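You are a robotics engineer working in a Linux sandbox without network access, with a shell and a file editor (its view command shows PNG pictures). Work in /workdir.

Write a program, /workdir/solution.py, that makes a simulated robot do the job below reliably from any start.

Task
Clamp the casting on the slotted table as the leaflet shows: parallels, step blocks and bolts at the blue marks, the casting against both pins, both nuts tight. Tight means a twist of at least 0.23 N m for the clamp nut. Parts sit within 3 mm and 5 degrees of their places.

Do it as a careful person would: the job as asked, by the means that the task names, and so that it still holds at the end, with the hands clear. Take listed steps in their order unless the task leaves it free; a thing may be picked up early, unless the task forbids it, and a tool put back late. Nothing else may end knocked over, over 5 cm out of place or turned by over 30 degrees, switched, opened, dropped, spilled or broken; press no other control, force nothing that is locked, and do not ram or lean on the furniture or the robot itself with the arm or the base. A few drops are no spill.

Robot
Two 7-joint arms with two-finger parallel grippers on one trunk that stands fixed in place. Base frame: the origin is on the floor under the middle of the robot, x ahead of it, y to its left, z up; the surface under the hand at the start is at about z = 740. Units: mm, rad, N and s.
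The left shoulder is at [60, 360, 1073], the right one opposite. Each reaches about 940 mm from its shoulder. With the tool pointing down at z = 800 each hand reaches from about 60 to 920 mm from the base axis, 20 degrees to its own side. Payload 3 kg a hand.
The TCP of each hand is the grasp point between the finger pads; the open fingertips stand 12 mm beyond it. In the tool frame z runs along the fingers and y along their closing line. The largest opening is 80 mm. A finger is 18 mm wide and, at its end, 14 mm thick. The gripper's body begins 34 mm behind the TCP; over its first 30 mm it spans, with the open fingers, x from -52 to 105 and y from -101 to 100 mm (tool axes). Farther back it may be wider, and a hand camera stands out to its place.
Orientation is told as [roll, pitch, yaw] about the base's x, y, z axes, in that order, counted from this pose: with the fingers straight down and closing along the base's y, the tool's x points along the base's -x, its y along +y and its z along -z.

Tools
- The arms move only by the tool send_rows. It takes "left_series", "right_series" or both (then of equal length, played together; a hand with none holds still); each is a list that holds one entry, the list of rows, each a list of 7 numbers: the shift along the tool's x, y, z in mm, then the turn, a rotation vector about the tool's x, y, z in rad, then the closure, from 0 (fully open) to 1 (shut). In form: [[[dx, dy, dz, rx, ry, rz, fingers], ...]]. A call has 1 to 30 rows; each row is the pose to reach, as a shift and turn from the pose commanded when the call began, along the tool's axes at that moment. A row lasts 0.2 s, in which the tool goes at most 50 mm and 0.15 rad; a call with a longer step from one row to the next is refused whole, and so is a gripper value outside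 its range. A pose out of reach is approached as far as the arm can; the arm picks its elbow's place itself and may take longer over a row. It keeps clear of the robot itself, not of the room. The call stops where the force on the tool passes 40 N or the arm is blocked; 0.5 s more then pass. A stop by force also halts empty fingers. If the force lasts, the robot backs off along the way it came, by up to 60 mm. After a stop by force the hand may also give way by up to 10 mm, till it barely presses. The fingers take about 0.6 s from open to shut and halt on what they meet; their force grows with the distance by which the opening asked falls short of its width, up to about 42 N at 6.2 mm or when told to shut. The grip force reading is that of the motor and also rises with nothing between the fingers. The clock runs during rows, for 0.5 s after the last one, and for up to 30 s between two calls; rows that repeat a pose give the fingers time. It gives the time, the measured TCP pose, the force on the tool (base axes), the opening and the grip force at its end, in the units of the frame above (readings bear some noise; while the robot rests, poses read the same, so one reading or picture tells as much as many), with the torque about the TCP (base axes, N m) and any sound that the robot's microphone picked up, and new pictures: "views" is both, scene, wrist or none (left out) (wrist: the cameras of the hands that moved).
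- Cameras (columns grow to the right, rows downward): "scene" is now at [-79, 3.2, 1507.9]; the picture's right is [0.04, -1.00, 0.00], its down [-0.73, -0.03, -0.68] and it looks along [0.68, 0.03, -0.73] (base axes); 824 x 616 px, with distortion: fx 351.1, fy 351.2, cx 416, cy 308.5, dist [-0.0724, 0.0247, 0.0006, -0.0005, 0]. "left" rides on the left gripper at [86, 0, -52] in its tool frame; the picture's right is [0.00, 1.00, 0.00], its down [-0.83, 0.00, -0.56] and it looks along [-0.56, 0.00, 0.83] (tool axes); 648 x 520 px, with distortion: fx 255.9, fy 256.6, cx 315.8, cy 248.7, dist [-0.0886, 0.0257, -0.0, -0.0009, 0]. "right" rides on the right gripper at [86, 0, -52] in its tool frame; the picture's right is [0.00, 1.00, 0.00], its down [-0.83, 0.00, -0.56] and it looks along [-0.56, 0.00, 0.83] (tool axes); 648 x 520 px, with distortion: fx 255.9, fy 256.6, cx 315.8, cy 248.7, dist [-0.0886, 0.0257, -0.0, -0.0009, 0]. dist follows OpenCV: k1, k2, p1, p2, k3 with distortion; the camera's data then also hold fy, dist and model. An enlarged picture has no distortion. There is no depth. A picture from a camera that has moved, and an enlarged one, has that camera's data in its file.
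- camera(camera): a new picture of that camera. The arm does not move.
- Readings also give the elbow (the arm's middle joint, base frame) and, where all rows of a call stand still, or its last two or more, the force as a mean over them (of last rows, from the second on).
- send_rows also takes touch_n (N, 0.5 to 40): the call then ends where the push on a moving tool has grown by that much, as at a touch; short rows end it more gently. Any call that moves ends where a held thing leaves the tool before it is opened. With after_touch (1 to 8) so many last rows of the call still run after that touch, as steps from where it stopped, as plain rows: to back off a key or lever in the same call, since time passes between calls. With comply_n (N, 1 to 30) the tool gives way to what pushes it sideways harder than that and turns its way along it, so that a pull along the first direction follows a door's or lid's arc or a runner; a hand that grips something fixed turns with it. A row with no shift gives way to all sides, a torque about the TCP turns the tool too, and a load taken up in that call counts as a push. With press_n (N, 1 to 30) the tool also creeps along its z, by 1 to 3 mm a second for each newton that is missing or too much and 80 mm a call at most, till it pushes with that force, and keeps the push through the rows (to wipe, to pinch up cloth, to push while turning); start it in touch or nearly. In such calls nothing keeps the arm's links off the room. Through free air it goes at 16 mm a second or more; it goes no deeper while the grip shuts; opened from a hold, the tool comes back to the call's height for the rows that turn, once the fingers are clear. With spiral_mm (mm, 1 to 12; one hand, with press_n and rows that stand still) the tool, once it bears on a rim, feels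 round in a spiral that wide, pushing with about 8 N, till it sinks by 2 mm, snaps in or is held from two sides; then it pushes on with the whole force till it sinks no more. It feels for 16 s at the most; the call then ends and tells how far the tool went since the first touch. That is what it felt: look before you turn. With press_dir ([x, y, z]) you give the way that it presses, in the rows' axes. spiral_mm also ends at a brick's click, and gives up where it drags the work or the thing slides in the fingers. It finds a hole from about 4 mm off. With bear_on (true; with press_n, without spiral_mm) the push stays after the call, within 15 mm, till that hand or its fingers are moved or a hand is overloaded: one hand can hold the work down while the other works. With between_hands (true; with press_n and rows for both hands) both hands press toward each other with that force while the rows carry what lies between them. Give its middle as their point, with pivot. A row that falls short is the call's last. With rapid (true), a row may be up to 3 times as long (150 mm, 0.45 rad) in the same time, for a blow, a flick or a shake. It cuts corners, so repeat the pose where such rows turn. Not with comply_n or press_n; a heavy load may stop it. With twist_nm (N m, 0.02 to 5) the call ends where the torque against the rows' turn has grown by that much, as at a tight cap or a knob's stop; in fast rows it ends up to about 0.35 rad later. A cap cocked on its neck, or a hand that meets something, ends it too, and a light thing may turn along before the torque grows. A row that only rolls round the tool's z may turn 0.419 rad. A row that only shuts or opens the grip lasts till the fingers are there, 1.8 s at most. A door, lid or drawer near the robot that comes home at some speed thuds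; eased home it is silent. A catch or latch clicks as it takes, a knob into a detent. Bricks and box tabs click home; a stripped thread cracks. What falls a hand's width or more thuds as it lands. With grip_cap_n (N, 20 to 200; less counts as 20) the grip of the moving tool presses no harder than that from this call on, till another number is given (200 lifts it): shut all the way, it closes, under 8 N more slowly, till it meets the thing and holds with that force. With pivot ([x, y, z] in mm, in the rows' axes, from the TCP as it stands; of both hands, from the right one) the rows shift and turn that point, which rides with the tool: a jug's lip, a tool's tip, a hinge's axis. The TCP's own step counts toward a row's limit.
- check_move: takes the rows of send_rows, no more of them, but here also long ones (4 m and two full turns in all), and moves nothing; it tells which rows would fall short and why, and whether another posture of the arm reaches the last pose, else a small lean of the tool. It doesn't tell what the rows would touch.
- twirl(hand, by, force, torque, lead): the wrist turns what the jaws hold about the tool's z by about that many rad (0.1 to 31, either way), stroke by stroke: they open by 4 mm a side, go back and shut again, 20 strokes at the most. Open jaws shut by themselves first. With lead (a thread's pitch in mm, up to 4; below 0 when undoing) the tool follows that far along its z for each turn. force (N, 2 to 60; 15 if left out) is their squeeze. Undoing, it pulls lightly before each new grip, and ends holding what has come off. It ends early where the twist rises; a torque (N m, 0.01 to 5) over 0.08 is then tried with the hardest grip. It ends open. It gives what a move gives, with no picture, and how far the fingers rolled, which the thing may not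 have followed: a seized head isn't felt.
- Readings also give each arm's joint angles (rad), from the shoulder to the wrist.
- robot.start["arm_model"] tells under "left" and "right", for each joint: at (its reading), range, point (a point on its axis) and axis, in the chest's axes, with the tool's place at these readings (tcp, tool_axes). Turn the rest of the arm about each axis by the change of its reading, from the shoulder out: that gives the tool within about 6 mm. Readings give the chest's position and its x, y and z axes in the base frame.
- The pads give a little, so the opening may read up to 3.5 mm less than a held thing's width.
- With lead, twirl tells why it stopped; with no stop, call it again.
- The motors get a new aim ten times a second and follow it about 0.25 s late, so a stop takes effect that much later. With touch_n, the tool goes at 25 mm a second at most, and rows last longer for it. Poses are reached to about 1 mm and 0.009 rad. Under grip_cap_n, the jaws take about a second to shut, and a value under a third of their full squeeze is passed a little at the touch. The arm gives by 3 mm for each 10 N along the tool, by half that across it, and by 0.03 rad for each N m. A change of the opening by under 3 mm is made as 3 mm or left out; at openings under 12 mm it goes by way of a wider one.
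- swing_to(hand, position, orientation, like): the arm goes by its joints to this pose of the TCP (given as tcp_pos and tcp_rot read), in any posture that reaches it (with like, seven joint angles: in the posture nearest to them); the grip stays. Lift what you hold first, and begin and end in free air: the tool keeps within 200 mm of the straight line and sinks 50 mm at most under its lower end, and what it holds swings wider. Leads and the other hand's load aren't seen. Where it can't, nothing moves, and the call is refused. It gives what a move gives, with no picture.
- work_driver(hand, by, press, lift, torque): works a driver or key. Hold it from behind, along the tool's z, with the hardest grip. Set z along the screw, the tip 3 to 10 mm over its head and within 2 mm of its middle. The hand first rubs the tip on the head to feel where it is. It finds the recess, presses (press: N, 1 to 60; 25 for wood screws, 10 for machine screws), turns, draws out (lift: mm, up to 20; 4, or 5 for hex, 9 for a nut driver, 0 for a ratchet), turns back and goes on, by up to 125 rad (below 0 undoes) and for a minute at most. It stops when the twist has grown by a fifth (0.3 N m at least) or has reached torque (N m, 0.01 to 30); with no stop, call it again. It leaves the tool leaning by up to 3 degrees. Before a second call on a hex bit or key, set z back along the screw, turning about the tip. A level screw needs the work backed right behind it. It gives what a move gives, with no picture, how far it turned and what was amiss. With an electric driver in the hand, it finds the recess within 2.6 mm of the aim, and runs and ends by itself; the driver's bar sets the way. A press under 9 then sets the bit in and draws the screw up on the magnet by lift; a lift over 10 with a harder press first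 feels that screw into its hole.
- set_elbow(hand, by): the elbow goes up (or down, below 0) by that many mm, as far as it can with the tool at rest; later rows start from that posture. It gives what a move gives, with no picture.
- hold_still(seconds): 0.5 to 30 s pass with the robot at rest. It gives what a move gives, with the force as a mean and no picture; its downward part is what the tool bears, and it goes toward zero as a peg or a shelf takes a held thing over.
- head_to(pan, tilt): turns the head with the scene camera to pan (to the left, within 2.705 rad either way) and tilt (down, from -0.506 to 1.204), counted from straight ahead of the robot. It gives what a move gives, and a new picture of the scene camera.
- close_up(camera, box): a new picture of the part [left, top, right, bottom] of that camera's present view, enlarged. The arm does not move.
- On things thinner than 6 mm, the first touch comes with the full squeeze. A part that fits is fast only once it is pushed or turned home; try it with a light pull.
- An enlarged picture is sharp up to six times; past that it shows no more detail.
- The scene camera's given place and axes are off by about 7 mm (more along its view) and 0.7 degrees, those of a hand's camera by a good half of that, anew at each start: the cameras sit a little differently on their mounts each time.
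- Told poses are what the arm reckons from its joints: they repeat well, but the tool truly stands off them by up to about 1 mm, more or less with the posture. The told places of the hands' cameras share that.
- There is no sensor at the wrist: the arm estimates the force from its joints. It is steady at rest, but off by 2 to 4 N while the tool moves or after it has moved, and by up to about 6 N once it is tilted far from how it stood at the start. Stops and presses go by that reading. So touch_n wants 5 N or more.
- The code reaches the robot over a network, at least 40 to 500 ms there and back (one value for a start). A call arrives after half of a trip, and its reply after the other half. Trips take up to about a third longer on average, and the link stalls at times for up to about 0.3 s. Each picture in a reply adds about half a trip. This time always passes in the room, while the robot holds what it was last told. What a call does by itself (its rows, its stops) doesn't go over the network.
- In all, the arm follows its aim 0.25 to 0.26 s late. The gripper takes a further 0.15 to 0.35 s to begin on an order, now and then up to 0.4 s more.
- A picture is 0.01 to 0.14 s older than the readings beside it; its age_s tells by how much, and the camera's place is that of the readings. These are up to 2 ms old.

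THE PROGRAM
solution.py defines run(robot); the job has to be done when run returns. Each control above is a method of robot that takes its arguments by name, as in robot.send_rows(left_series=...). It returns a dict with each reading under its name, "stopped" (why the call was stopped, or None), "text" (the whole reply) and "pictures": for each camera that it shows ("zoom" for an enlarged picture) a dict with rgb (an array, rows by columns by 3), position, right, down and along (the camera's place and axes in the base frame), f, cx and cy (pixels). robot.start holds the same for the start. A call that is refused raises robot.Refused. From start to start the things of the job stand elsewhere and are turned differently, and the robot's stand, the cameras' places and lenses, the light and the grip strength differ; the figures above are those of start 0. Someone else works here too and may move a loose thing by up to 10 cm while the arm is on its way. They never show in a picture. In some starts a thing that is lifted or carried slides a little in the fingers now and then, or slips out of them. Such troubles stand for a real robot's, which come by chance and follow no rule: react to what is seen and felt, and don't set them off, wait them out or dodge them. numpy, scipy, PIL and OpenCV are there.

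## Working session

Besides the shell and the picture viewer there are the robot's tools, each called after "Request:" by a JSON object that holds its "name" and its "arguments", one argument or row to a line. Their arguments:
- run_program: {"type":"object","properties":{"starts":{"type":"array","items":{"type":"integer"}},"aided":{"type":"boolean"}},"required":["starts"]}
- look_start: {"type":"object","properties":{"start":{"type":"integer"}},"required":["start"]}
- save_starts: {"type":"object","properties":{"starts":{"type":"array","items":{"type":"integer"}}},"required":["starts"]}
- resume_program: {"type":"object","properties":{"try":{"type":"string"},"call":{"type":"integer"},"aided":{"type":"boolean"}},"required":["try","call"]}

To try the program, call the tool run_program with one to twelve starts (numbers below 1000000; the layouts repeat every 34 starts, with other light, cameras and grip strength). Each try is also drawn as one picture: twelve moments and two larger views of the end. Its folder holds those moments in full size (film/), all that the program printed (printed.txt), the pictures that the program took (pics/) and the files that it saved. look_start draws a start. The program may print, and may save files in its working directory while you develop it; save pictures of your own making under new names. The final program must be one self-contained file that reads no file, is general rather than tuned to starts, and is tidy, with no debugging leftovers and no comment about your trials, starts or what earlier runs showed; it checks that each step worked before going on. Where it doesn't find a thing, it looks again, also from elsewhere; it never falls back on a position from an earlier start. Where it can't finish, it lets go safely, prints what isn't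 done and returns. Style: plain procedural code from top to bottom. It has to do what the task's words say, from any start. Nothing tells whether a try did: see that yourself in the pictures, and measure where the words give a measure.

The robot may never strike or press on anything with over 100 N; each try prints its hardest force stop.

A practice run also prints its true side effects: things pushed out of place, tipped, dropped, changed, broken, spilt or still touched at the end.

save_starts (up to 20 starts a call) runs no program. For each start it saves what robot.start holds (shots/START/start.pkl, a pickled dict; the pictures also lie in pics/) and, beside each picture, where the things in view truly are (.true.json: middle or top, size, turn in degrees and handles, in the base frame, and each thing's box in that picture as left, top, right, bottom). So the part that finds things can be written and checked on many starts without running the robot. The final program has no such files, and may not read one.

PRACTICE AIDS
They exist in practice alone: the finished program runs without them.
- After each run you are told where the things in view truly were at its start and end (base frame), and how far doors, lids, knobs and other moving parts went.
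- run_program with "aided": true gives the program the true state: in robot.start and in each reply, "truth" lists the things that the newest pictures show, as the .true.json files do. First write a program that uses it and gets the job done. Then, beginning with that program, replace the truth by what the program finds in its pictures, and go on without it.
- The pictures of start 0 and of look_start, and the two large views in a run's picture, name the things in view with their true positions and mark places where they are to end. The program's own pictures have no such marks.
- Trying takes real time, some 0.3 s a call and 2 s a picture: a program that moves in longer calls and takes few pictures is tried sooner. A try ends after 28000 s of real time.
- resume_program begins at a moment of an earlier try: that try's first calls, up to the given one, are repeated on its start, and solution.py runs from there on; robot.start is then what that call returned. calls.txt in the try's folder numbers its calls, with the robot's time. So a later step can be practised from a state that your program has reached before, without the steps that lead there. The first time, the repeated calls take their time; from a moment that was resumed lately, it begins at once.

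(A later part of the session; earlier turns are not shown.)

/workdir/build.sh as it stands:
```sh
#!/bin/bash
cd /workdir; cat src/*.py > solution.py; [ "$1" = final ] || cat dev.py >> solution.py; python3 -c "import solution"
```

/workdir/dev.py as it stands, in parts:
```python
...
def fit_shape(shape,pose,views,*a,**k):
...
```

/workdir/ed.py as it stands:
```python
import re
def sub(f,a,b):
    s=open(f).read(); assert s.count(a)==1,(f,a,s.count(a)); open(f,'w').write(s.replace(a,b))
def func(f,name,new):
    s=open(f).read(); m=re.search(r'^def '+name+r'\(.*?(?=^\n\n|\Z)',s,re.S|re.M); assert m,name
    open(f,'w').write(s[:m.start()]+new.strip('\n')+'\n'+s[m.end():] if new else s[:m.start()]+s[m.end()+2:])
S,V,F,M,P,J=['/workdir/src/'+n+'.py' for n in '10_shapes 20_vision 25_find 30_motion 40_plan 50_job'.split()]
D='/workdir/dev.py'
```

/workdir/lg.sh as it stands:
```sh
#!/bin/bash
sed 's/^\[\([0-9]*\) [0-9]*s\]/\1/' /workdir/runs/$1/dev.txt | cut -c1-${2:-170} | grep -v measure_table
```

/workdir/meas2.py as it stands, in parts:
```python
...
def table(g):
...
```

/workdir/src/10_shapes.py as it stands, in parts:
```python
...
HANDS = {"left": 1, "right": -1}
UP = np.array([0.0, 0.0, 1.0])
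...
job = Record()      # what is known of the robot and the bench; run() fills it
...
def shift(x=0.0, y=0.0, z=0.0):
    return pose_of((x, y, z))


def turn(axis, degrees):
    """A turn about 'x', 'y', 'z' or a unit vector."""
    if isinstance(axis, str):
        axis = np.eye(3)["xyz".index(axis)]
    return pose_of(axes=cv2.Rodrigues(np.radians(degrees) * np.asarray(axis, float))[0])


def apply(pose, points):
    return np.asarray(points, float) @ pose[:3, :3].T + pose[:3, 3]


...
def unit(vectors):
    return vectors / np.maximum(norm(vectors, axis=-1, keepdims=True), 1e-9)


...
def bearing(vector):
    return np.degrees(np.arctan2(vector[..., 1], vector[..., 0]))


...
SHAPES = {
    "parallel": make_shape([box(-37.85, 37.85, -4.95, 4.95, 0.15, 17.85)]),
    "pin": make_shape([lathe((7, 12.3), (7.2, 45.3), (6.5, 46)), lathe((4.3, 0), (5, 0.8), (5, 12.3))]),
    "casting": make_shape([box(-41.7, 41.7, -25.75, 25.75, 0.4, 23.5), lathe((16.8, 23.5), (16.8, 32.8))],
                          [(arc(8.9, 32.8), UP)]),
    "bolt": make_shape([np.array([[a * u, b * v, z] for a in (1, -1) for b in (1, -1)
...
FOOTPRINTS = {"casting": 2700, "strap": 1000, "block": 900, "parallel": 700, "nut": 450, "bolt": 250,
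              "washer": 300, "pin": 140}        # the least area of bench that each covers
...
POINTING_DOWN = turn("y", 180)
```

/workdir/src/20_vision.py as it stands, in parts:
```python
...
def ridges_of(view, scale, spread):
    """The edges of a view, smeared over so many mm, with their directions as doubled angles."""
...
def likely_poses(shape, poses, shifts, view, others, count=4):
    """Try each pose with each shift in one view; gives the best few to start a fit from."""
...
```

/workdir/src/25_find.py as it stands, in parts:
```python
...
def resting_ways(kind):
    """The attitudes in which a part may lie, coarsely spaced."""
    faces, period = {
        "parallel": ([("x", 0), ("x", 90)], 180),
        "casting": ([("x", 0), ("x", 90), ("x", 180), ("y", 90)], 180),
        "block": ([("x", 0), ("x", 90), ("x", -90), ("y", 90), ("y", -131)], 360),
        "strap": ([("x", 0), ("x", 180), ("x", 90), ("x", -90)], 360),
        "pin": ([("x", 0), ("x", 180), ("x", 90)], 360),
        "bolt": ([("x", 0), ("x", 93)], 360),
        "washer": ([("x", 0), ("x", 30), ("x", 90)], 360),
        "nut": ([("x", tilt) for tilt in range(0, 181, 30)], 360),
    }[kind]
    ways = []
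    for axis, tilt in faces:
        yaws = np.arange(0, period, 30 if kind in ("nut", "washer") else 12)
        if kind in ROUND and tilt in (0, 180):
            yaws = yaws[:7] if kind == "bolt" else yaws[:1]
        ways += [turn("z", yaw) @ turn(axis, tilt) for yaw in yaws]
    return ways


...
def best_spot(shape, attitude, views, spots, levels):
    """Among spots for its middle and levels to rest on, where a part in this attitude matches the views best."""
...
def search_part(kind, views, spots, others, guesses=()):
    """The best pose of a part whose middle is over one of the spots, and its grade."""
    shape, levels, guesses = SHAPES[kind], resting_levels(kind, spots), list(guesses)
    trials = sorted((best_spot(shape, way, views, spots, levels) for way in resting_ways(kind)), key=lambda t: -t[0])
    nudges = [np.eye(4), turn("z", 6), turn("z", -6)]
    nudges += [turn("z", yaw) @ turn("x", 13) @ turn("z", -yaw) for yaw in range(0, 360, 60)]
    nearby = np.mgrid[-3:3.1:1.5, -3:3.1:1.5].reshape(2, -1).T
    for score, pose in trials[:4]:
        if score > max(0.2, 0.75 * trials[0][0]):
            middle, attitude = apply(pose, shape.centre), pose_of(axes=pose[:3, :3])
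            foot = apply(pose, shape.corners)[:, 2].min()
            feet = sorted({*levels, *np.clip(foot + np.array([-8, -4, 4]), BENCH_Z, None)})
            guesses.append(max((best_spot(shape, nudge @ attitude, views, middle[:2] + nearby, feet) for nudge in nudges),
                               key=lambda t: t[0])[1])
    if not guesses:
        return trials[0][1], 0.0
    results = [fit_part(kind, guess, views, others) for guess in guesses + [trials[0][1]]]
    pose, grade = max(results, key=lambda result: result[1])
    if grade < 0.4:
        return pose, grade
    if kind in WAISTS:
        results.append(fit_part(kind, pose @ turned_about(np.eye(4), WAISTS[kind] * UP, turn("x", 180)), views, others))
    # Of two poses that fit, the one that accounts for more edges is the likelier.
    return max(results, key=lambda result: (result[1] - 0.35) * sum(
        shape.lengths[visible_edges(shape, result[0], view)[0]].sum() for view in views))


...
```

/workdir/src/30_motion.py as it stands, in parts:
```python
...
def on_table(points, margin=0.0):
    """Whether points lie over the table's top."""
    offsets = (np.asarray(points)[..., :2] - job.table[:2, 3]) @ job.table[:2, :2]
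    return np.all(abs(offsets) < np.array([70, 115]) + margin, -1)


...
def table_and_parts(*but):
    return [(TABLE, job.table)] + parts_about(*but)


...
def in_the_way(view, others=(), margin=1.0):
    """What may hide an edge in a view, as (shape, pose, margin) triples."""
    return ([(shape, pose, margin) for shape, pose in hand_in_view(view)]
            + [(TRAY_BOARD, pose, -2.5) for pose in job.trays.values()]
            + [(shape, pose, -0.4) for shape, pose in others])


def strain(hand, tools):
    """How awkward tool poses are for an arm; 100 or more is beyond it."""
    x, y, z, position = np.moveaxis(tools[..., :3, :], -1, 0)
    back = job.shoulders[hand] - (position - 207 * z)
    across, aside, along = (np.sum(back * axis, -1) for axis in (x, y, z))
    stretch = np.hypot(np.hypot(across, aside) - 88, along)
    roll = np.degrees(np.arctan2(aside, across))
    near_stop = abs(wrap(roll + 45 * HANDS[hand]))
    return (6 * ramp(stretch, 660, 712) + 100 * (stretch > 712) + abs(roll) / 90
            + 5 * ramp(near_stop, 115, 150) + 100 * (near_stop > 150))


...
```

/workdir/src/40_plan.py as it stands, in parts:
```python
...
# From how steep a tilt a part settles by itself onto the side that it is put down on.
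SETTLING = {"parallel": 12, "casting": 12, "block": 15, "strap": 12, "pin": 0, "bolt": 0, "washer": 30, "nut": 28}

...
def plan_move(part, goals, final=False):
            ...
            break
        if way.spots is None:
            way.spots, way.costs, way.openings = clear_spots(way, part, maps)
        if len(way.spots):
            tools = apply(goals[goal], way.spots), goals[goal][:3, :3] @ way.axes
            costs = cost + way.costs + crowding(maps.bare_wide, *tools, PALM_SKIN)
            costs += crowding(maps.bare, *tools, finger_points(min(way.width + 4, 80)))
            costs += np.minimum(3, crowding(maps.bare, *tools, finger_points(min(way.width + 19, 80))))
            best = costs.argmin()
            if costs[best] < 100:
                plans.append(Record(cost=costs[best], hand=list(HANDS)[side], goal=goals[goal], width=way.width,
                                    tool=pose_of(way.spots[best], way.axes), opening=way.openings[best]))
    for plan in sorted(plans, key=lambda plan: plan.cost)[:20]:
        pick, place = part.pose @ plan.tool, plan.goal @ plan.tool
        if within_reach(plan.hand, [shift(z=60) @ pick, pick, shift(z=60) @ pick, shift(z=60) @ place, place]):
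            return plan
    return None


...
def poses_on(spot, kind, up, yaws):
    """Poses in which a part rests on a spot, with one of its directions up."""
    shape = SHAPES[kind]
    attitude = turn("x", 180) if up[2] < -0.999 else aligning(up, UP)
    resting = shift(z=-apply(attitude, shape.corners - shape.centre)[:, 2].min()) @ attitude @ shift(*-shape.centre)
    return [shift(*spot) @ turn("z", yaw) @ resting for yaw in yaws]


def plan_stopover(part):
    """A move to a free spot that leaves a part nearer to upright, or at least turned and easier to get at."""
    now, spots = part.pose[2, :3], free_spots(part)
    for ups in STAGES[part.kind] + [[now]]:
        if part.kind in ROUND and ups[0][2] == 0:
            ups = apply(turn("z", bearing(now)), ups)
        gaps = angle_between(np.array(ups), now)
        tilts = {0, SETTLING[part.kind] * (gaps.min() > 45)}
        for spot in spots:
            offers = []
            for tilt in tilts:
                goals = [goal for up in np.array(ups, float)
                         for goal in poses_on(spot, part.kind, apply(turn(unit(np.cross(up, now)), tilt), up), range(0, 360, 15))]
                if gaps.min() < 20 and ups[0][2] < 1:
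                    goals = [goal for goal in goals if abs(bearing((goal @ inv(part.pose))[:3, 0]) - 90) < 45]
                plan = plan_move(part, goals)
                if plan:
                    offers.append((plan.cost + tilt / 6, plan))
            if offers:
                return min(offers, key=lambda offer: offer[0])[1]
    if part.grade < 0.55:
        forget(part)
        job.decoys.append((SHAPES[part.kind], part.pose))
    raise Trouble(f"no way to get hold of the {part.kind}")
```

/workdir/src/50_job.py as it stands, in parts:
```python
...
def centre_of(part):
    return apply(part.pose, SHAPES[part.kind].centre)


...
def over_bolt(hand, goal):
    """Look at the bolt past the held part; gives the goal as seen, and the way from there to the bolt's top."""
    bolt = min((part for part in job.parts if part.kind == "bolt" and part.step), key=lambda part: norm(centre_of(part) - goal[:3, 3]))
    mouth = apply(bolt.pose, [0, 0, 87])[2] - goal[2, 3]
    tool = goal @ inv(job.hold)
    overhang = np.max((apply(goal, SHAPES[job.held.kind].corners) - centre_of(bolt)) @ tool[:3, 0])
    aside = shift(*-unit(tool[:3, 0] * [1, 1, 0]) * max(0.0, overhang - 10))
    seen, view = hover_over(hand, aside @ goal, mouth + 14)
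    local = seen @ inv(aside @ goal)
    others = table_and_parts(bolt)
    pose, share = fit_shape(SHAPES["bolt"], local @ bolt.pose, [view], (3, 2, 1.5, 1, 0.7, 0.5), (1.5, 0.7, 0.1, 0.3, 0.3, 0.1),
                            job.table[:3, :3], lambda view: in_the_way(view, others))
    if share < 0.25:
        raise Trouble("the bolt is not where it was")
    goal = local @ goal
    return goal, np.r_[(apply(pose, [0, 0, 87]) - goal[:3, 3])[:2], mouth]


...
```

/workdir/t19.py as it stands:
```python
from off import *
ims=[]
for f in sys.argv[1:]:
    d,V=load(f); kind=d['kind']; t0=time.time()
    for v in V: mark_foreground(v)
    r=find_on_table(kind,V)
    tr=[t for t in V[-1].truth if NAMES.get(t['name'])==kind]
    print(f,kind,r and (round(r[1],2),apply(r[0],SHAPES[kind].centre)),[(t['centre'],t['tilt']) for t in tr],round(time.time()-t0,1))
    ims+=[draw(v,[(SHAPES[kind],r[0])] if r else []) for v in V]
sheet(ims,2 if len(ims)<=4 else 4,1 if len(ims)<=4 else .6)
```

View /workdir/m.png

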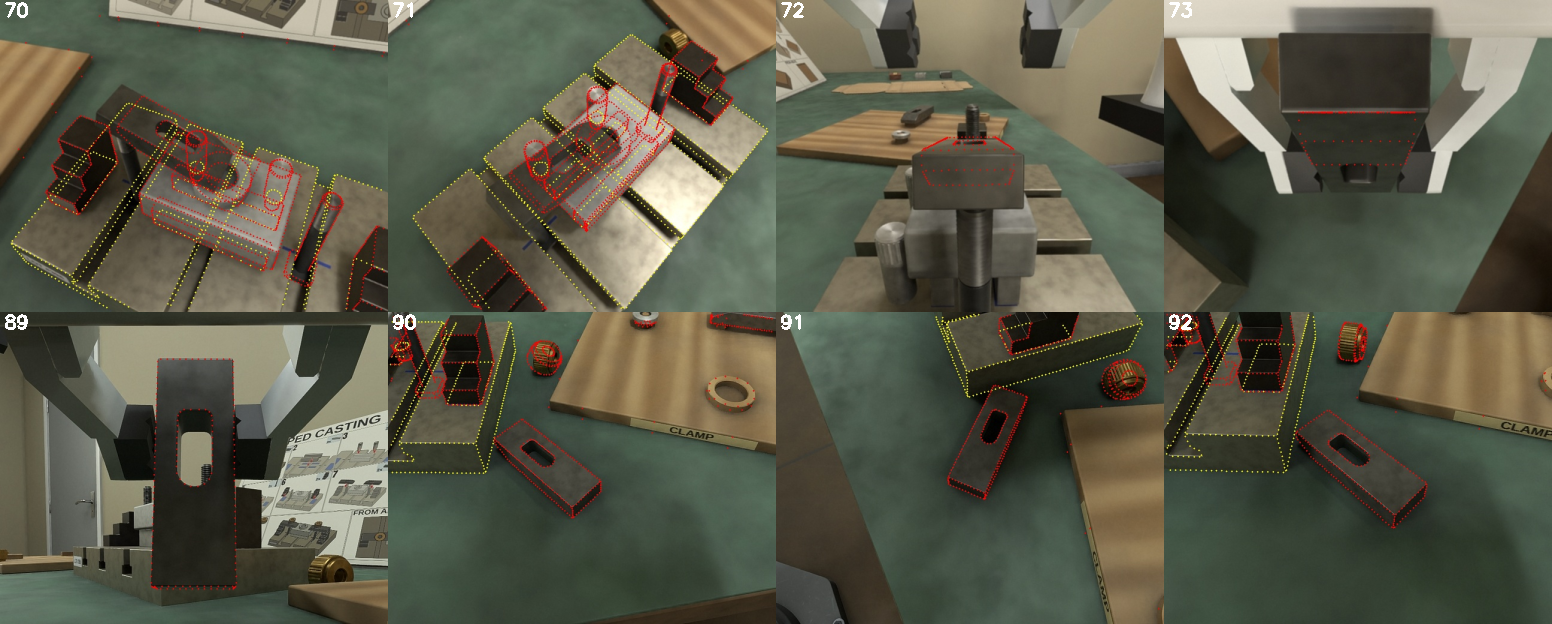

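```bash
cd /workdir && ./lg.sh 025_start50 140 | awk '$1>=640 && $1<655' | grep plan; grep -h "plan nut" runs/02[2-5]*/dev.txt | grep "lean.*/0" | sed 's/.*open//' | sort | uniq -c | sort -k1,1nr | head -40; python3 - <<'E'
from ed import *
sub(P,'"casting": 12, "block": 15, "strap": 12,','"casting": 9, "block": 15, "strap": 0,')
sub(F,'"strap": ([("x", 0), ("x", 180), ("x", 90), ("x", -90)], 360)','"strap": ([("x", 0), ("x", 180), ("x", 90), ("x", -90), ("y", 20), ("y", -20)], 360)')
E
python3 t19.py runs/025_start73/d067_table_strap.pkl runs/024_start39/d0[78]*_table_strap.pkl; cat t13.py; python3 t13.py 025_start73:71
```

```text
649 plan nut 4.7s left cost 14.6 w 28 open 40 at [ 6.   0.2 15.3] lean 0/0
     35  40 at [ 0.   0.  15.3] lean 0/0
      4  40 at [ 0.   0.  13.8] lean 0/0
      1  40 at [ 0.   0.  18.3] lean 23/0
      1  40 at [ 6.   0.2 15.3] lean 0/0
      1  40 at [-2.1  5.6 15.3] lean 0/0
runs/025_start73/d067_table_strap.pkl strap (np.float64(0.75), array([629.79, 108.08, 837.93])) [([629.0, 109.0, 840.0], 16), ([651.0, -277.0, 766.0], 0)] 13.4
runs/024_start39/d076_table_strap.pkl strap (np.float64(0.78), array([633.05, 108.85, 836.89])) [([630.0, 109.0, 840.0], 16), ([651.0, -277.0, 766.0], 0)] 13.5
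runs/024_start39/d089_table_strap.pkl strap (np.float64(0.81), array([629.33, 104.71, 839.57])) [([629.0, 105.0, 840.0], 16), ([651.0, -277.0, 766.0], 0)] 13.8
from off import *
ims=[]
for a in sys.argv[1:]:
    r,n=a.split(':'); d,V=load(glob.glob(f'runs/{r}/d{int(n):03d}_stock.pkl')[0]); p=job.parts[d['focus']] if d['focus'] is not None else None
    take_stock(V,p)
    if p: print(a,p.kind,p.grade,'likeness',likeness(p.kind,p.pose,V,table_and_parts(p)))
    ims+=[draw(v,[(SHAPES[q.kind],q.pose) for q in ([p] if p else job.parts)]) for v in V]+[draw(v,[],True) for v in V]
sheet(ims,4,.6)
025_start73:71 strap 0.814118769147148 likeness 1.0
```

```bash
cd /workdir && python3 - <<'E'
from ed import *
sub(P,'''            best = costs.argmin()
            if costs[best] < 100:
''','''            if final and part.kind == "nut":
                costs += 100 * (norm(way.spots[:, :2], axis=1) > 3.5)
            best = costs.argmin()
            if costs[best] < 100:
''')
E
./build.sh final; awk 'length>120{print FILENAME":"FNR": "$0}' src/*.py
```

```text
src/25_find.py:119:     view.features = np.float32(np.dstack(falls + [ridge * fresh for ridge in ridges_of(view, scale, 1.3)])).reshape(-1, 4)
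src/25_find.py:254:             guesses.append(max((best_spot(shape, nudge @ attitude, views, middle[:2] + nearby, feet) for nudge in nudges),
src/25_find.py:300:             kinds = [kind for kind in FOOTPRINTS if kind in wanted and FOOTPRINTS[kind] < 9 * len(spots) + 2000 * (len(spots) > 240)]
src/30_motion.py:72:     return [(SHAPES[part.kind], part.pose) for part in job.parts if not any(part is other for other in (job.held, *but))]
src/40_plan.py:129:     fixed = (leans[0] / 22) ** 2 + (leans[1] / 18) ** 2 + 100 * (leans[1] > steepest) + 100 * (abs(places[..., 2, 1]) > 0.3)
src/40_plan.py:166:     costs = np.maximum(reach, 640) - 2 * np.minimum(room[tuple(cells.T)], 80) + 0.1 * norm(spots - part.pose[:3, 3], axis=1)
src/40_plan.py:194:                          for goal in poses_on(spot, part.kind, apply(turn(unit(np.cross(up, now)), tilt), up), range(0, 360, 15))]
src/50_job.py:134:     return part.kind == "bolt" and on_table(part.pose[:3, 3]) and part.pose[2, 2] > 0.95 and part.pose[2, 3] < job.table[2, 3] - 10
src/50_job.py:170:     starts += likely_poses(shape, starts, slides, view, fingers, 2) + likely_poses(shape, tilted, slides, view, fingers, 8)
src/50_job.py:254:     goals = [shift(*spot) @ turn("z", yaw) @ shift(z=-foot) @ attitude for spot in free_spots(part) for yaw in range(0, 360, 30)]
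src/50_job.py:287:     fits = [fit_shape(shape, start, views, reaches, (2, 2, 0.2, 0.3, 0.3, 3), others=lambda view: in_the_way(view, others))
src/50_job.py:440:     bolt = min((part for part in job.parts if part.kind == "bolt" and part.step), key=lambda part: norm(centre_of(part) - goal[:3, 3]))
src/50_job.py:448:     pose, share = fit_shape(SHAPES["bolt"], local @ bolt.pose, [view], (3, 2, 1.5, 1, 0.7, 0.5), (1.5, 0.7, 0.1, 0.3, 0.3, 0.1),
src/50_job.py:529:     start = shift(*seat + 18 * UP) @ turn("z", bearing(seat - job.shoulders[hand]) - 45 * HANDS[hand] + 85) @ POINTING_DOWN
```

```bash
cd /workdir && cp -r src src_bak25 && python3 - <<'E'
from ed import *
sub(F,'''    view.features = np.float32(np.dstack(falls + [ridge * fresh for ridge in ridges_of(view, scale, 1.3)])).reshape(-1, 4)
''','''    ridges = [ridge * fresh for ridge in ridges_of(view, scale, 1.3)]
    view.features = np.float32(np.dstack(falls + ridges)).reshape(-1, 4)
''')
sub(F,'''            guesses.append(max((best_spot(shape, nudge @ attitude, views, middle[:2] + nearby, feet) for nudge in nudges),
                               key=lambda t: t[0])[1])
''','''            nudged = [best_spot(shape, nudge @ attitude, views, middle[:2] + nearby, feet) for nudge in nudges]
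            guesses.append(max(nudged, key=lambda trial: trial[0])[1])
''')
sub(F,'''    trials = sorted((best_spot(shape, way, views, spots, levels) for way in resting_ways(kind)), key=lambda t: -t[0])
''','''    trials = [best_spot(shape, way, views, spots, levels) for way in resting_ways(kind)]
    trials.sort(key=lambda trial: -trial[0])
''')
sub(F,'''            kinds = [kind for kind in FOOTPRINTS if kind in wanted and FOOTPRINTS[kind] < 9 * len(spots) + 2000 * (len(spots) > 240)]
            for kind in sorted(kinds, key=lambda kind: abs(np.log(2 * FOOTPRINTS[kind] / (9 * len(spots))))):
''','''            area = 9 * len(spots)
            kinds = [kind for kind in FOOTPRINTS if kind in wanted and min(FOOTPRINTS[kind], 2160) < area]
            for kind in sorted(kinds, key=lambda kind: abs(np.log(2 * FOOTPRINTS[kind] / area))):
''')
sub(M,'''    return [(SHAPES[part.kind], part.pose) for part in job.parts if not any(part is other for other in (job.held, *but))]
''','''    return [(SHAPES[part.kind], part.pose) for part in job.parts
            if not any(part is other for other in (job.held, *but))]
''')
sub(M,'''def strain(hand, tools):
''','''def among(others):
    """For fitting a shape that stands among these things: what may hide it in each view."""
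    return lambda view: in_the_way(view, others)


def strain(hand, tools):
''')
sub(P,'''    fixed = (leans[0] / 22) ** 2 + (leans[1] / 18) ** 2 + 100 * (leans[1] > steepest) + 100 * (abs(places[..., 2, 1]) > 0.3)
''','''    fixed = (leans[0] / 22) ** 2 + (leans[1] / 18) ** 2
    fixed += 100 * (leans[1] > steepest) + 100 * (abs(places[..., 2, 1]) > 0.3)
''')
sub(P,'''    costs = np.maximum(reach, 640) - 2 * np.minimum(room[tuple(cells.T)], 80) + 0.1 * norm(spots - part.pose[:3, 3], axis=1)
''','''    costs = np.maximum(reach, 640) - 2 * np.minimum(room[tuple(cells.T)], 80)
    costs += 0.1 * norm(spots - part.pose[:3, 3], axis=1)
''')
sub(P,'''                goals = [goal for up in np.array(ups, float)
                         for goal in poses_on(spot, part.kind, apply(turn(unit(np.cross(up, now)), tilt), up), range(0, 360, 15))]
''','''                tilted = [apply(turn(unit(np.cross(up, now)), tilt), up) for up in ups]
                goals = [goal for up in tilted for goal in poses_on(spot, part.kind, up, range(0, 360, 15))]
''')
sub(J,'''    return part.kind == "bolt" and on_table(part.pose[:3, 3]) and part.pose[2, 2] > 0.95 and part.pose[2, 3] < job.table[2, 3] - 10
''','''    """Whether a part is a bolt that stands in one of the table's slots."""
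    foot = part.pose[:3, 3]
    return part.kind == "bolt" and part.pose[2, 2] > 0.95 and on_table(foot) and foot[2] < job.table[2, 3] - 10
''')
sub(J,'''    starts += likely_poses(shape, starts, slides, view, fingers, 2) + likely_poses(shape, tilted, slides, view, fingers, 8)
''','''    starts += likely_poses(shape, starts, slides, view, fingers, 2)
    starts += likely_poses(shape, tilted, slides, view, fingers, 8)
''')
sub(J,'''@ attitude for spot in free_spots(part) for yaw in range(0, 360, 30)]
''','''@ attitude
             for spot in free_spots(part) for yaw in range(0, 360, 30)]
''')
sub(J,'''    bolt = min((part for part in job.parts if part.kind == "bolt" and part.step), key=lambda part: norm(centre_of(part) - goal[:3, 3]))
''','''    bolts = [part for part in job.parts if part.kind == "bolt" and part.step]
    bolt = min(bolts, key=lambda part: norm(centre_of(part) - goal[:3, 3]))
''')
sub(J,'''    others = table_and_parts(bolt)
    pose, share = fit_shape(SHAPES["bolt"], local @ bolt.pose, [view], (3, 2, 1.5, 1, 0.7, 0.5), (1.5, 0.7, 0.1, 0.3, 0.3, 0.1),
                            job.table[:3, :3], lambda view: in_the_way(view, others))
''','''    pose, share = fit_shape(SHAPES["bolt"], local @ bolt.pose, [view], (3, 2, 1.5, 1, 0.7, 0.5),
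                            (1.5, 0.7, 0.1, 0.3, 0.3, 0.1), job.table[:3, :3], among(table_and_parts(bolt)))
''')
sub(J,'''    start = shift(*seat + 18 * UP) @ turn("z", bearing(seat - job.shoulders[hand]) - 45 * HANDS[hand] + 85) @ POINTING_DOWN
''','''    yaw = bearing(seat - job.shoulders[hand]) - 45 * HANDS[hand] + 85
    start = shift(*seat + 18 * UP) @ turn("z", yaw) @ POINTING_DOWN
''')
import re
for f in (V,F,M,P,J):
    s=open(f).read()
    s=s.replace('others=lambda view: in_the_way(view, others)','others=among(others)')
    open(f,'w').write(s)
E
grep -n "among(" src/*.py -B1 | cut -c1-170; ./build.sh; awk 'length>120{print FILENAME":"FNR": "$0}' src/*.py
```

```text
src/25_find.py-236-    shape = SHAPES[kind]
src/25_find.py:237:    pose, share = fit_shape(shape, pose, views, (3, 2.5, 2, 1.5, 1), others=among(others))
--
src/30_motion.py-92-
src/30_motion.py:93:def among(others):
--
src/50_job.py-145-    pose, share = fit_shape(shape, part.pose, [view], (2, 1.5, 1, 1), (1, 1, 0.5, 1, 1, 1.5),
src/50_job.py:146:                            others=among(others))
--
src/50_job.py-188-    table, share = fit_shape(TABLE, job.table, views, (2.5, 2, 1.5, 1, 0.7), (1.5, 1.5, 1, 0.3, 0.3, 0.5),
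src/50_job.py:189:                             others=among(others))
--
src/50_job.py-290-    starts = [seated] + likely_poses(shape, turned, shifts, views[0], in_the_way(views[0], others), 3)
src/50_job.py:291:    fits = [fit_shape(shape, start, views, reaches, (2, 2, 0.2, 0.3, 0.3, 3), others=among(others))
--
src/50_job.py-320-        fits = [fit_shape(TABLE, start, views, reaches, (8, 8, 0.01, 0.01, 0.01, 3),
src/50_job.py:321:                          others=among(others))
--
src/50_job.py-452-    pose, share = fit_shape(SHAPES["bolt"], local @ bolt.pose, [view], (3, 2, 1.5, 1, 0.7, 0.5),
src/50_job.py:453:                            (1.5, 0.7, 0.1, 0.3, 0.3, 0.1), job.table[:3, :3], among(table_and_parts(bolt)))
--
src/50_job.py-518-    fits = [fit_shape(SHAPES["nut"], shift(z=height) @ seat, views, (2, 1.5, 1, 0.7), (1.5, 1.5, 2, 0.3, 0.3, 0.1),
src/50_job.py:519:                      others=among(others)) for height in (0, 2, 4, 6, 8)]
```

```bash
cd /workdir && ls && cat build.sh && cat faults.txt && wc -l src/*.py dev.py
```

```text
bak
body.py
body_survey.py
build.sh
cal0.pkl
cal0.py
cal1.py
dev.py
devutil.py
e1.py
e2.py
e3.py
e4.py
ed.py
faults.txt
lg.sh
lib0.py
lm.py
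m.png
m2.png
m3.png
meas.py
meas2.py
mont.py
o1.txt
o2.txt
off.py
pics
runs
shots
show.py
solution.py
src
src_bak25
start0
summ.py
t1.py
t10.py
t11.py
t12.py
t13.py
t14.py
t15.py
t15a.out
t15b.out
t16.py
t17.py
t18.py
t19.py
t2.py
t20.pkl
t20.py
t21.py
t22.py
t23.py
t24.py
t25.py
t26.py
t27.py
t28.pkl
t28.py
t3.py
t4.py
t5.py
t6.py
t7.py
t8.out
t8.py
t9.py
#!/bin/bash
cd /workdir; cat src/*.py > solution.py; [ "$1" = final ] || cat dev.py >> solution.py; python3 -c "import solution"
46,left bolt,slot
48,right bolt,mat
49,left bolt,top
50,right bolt,slot
50,right nut,line
73,left strap,line
73,left washer,carry
34,left bolt,mat
34,casting,carry
   200 src/10_shapes.py
   229 src/20_vision.py
   340 src/25_find.py
   300 src/30_motion.py
   207 src/40_plan.py
   687 src/50_job.py
   161 dev.py
  2124 total
```

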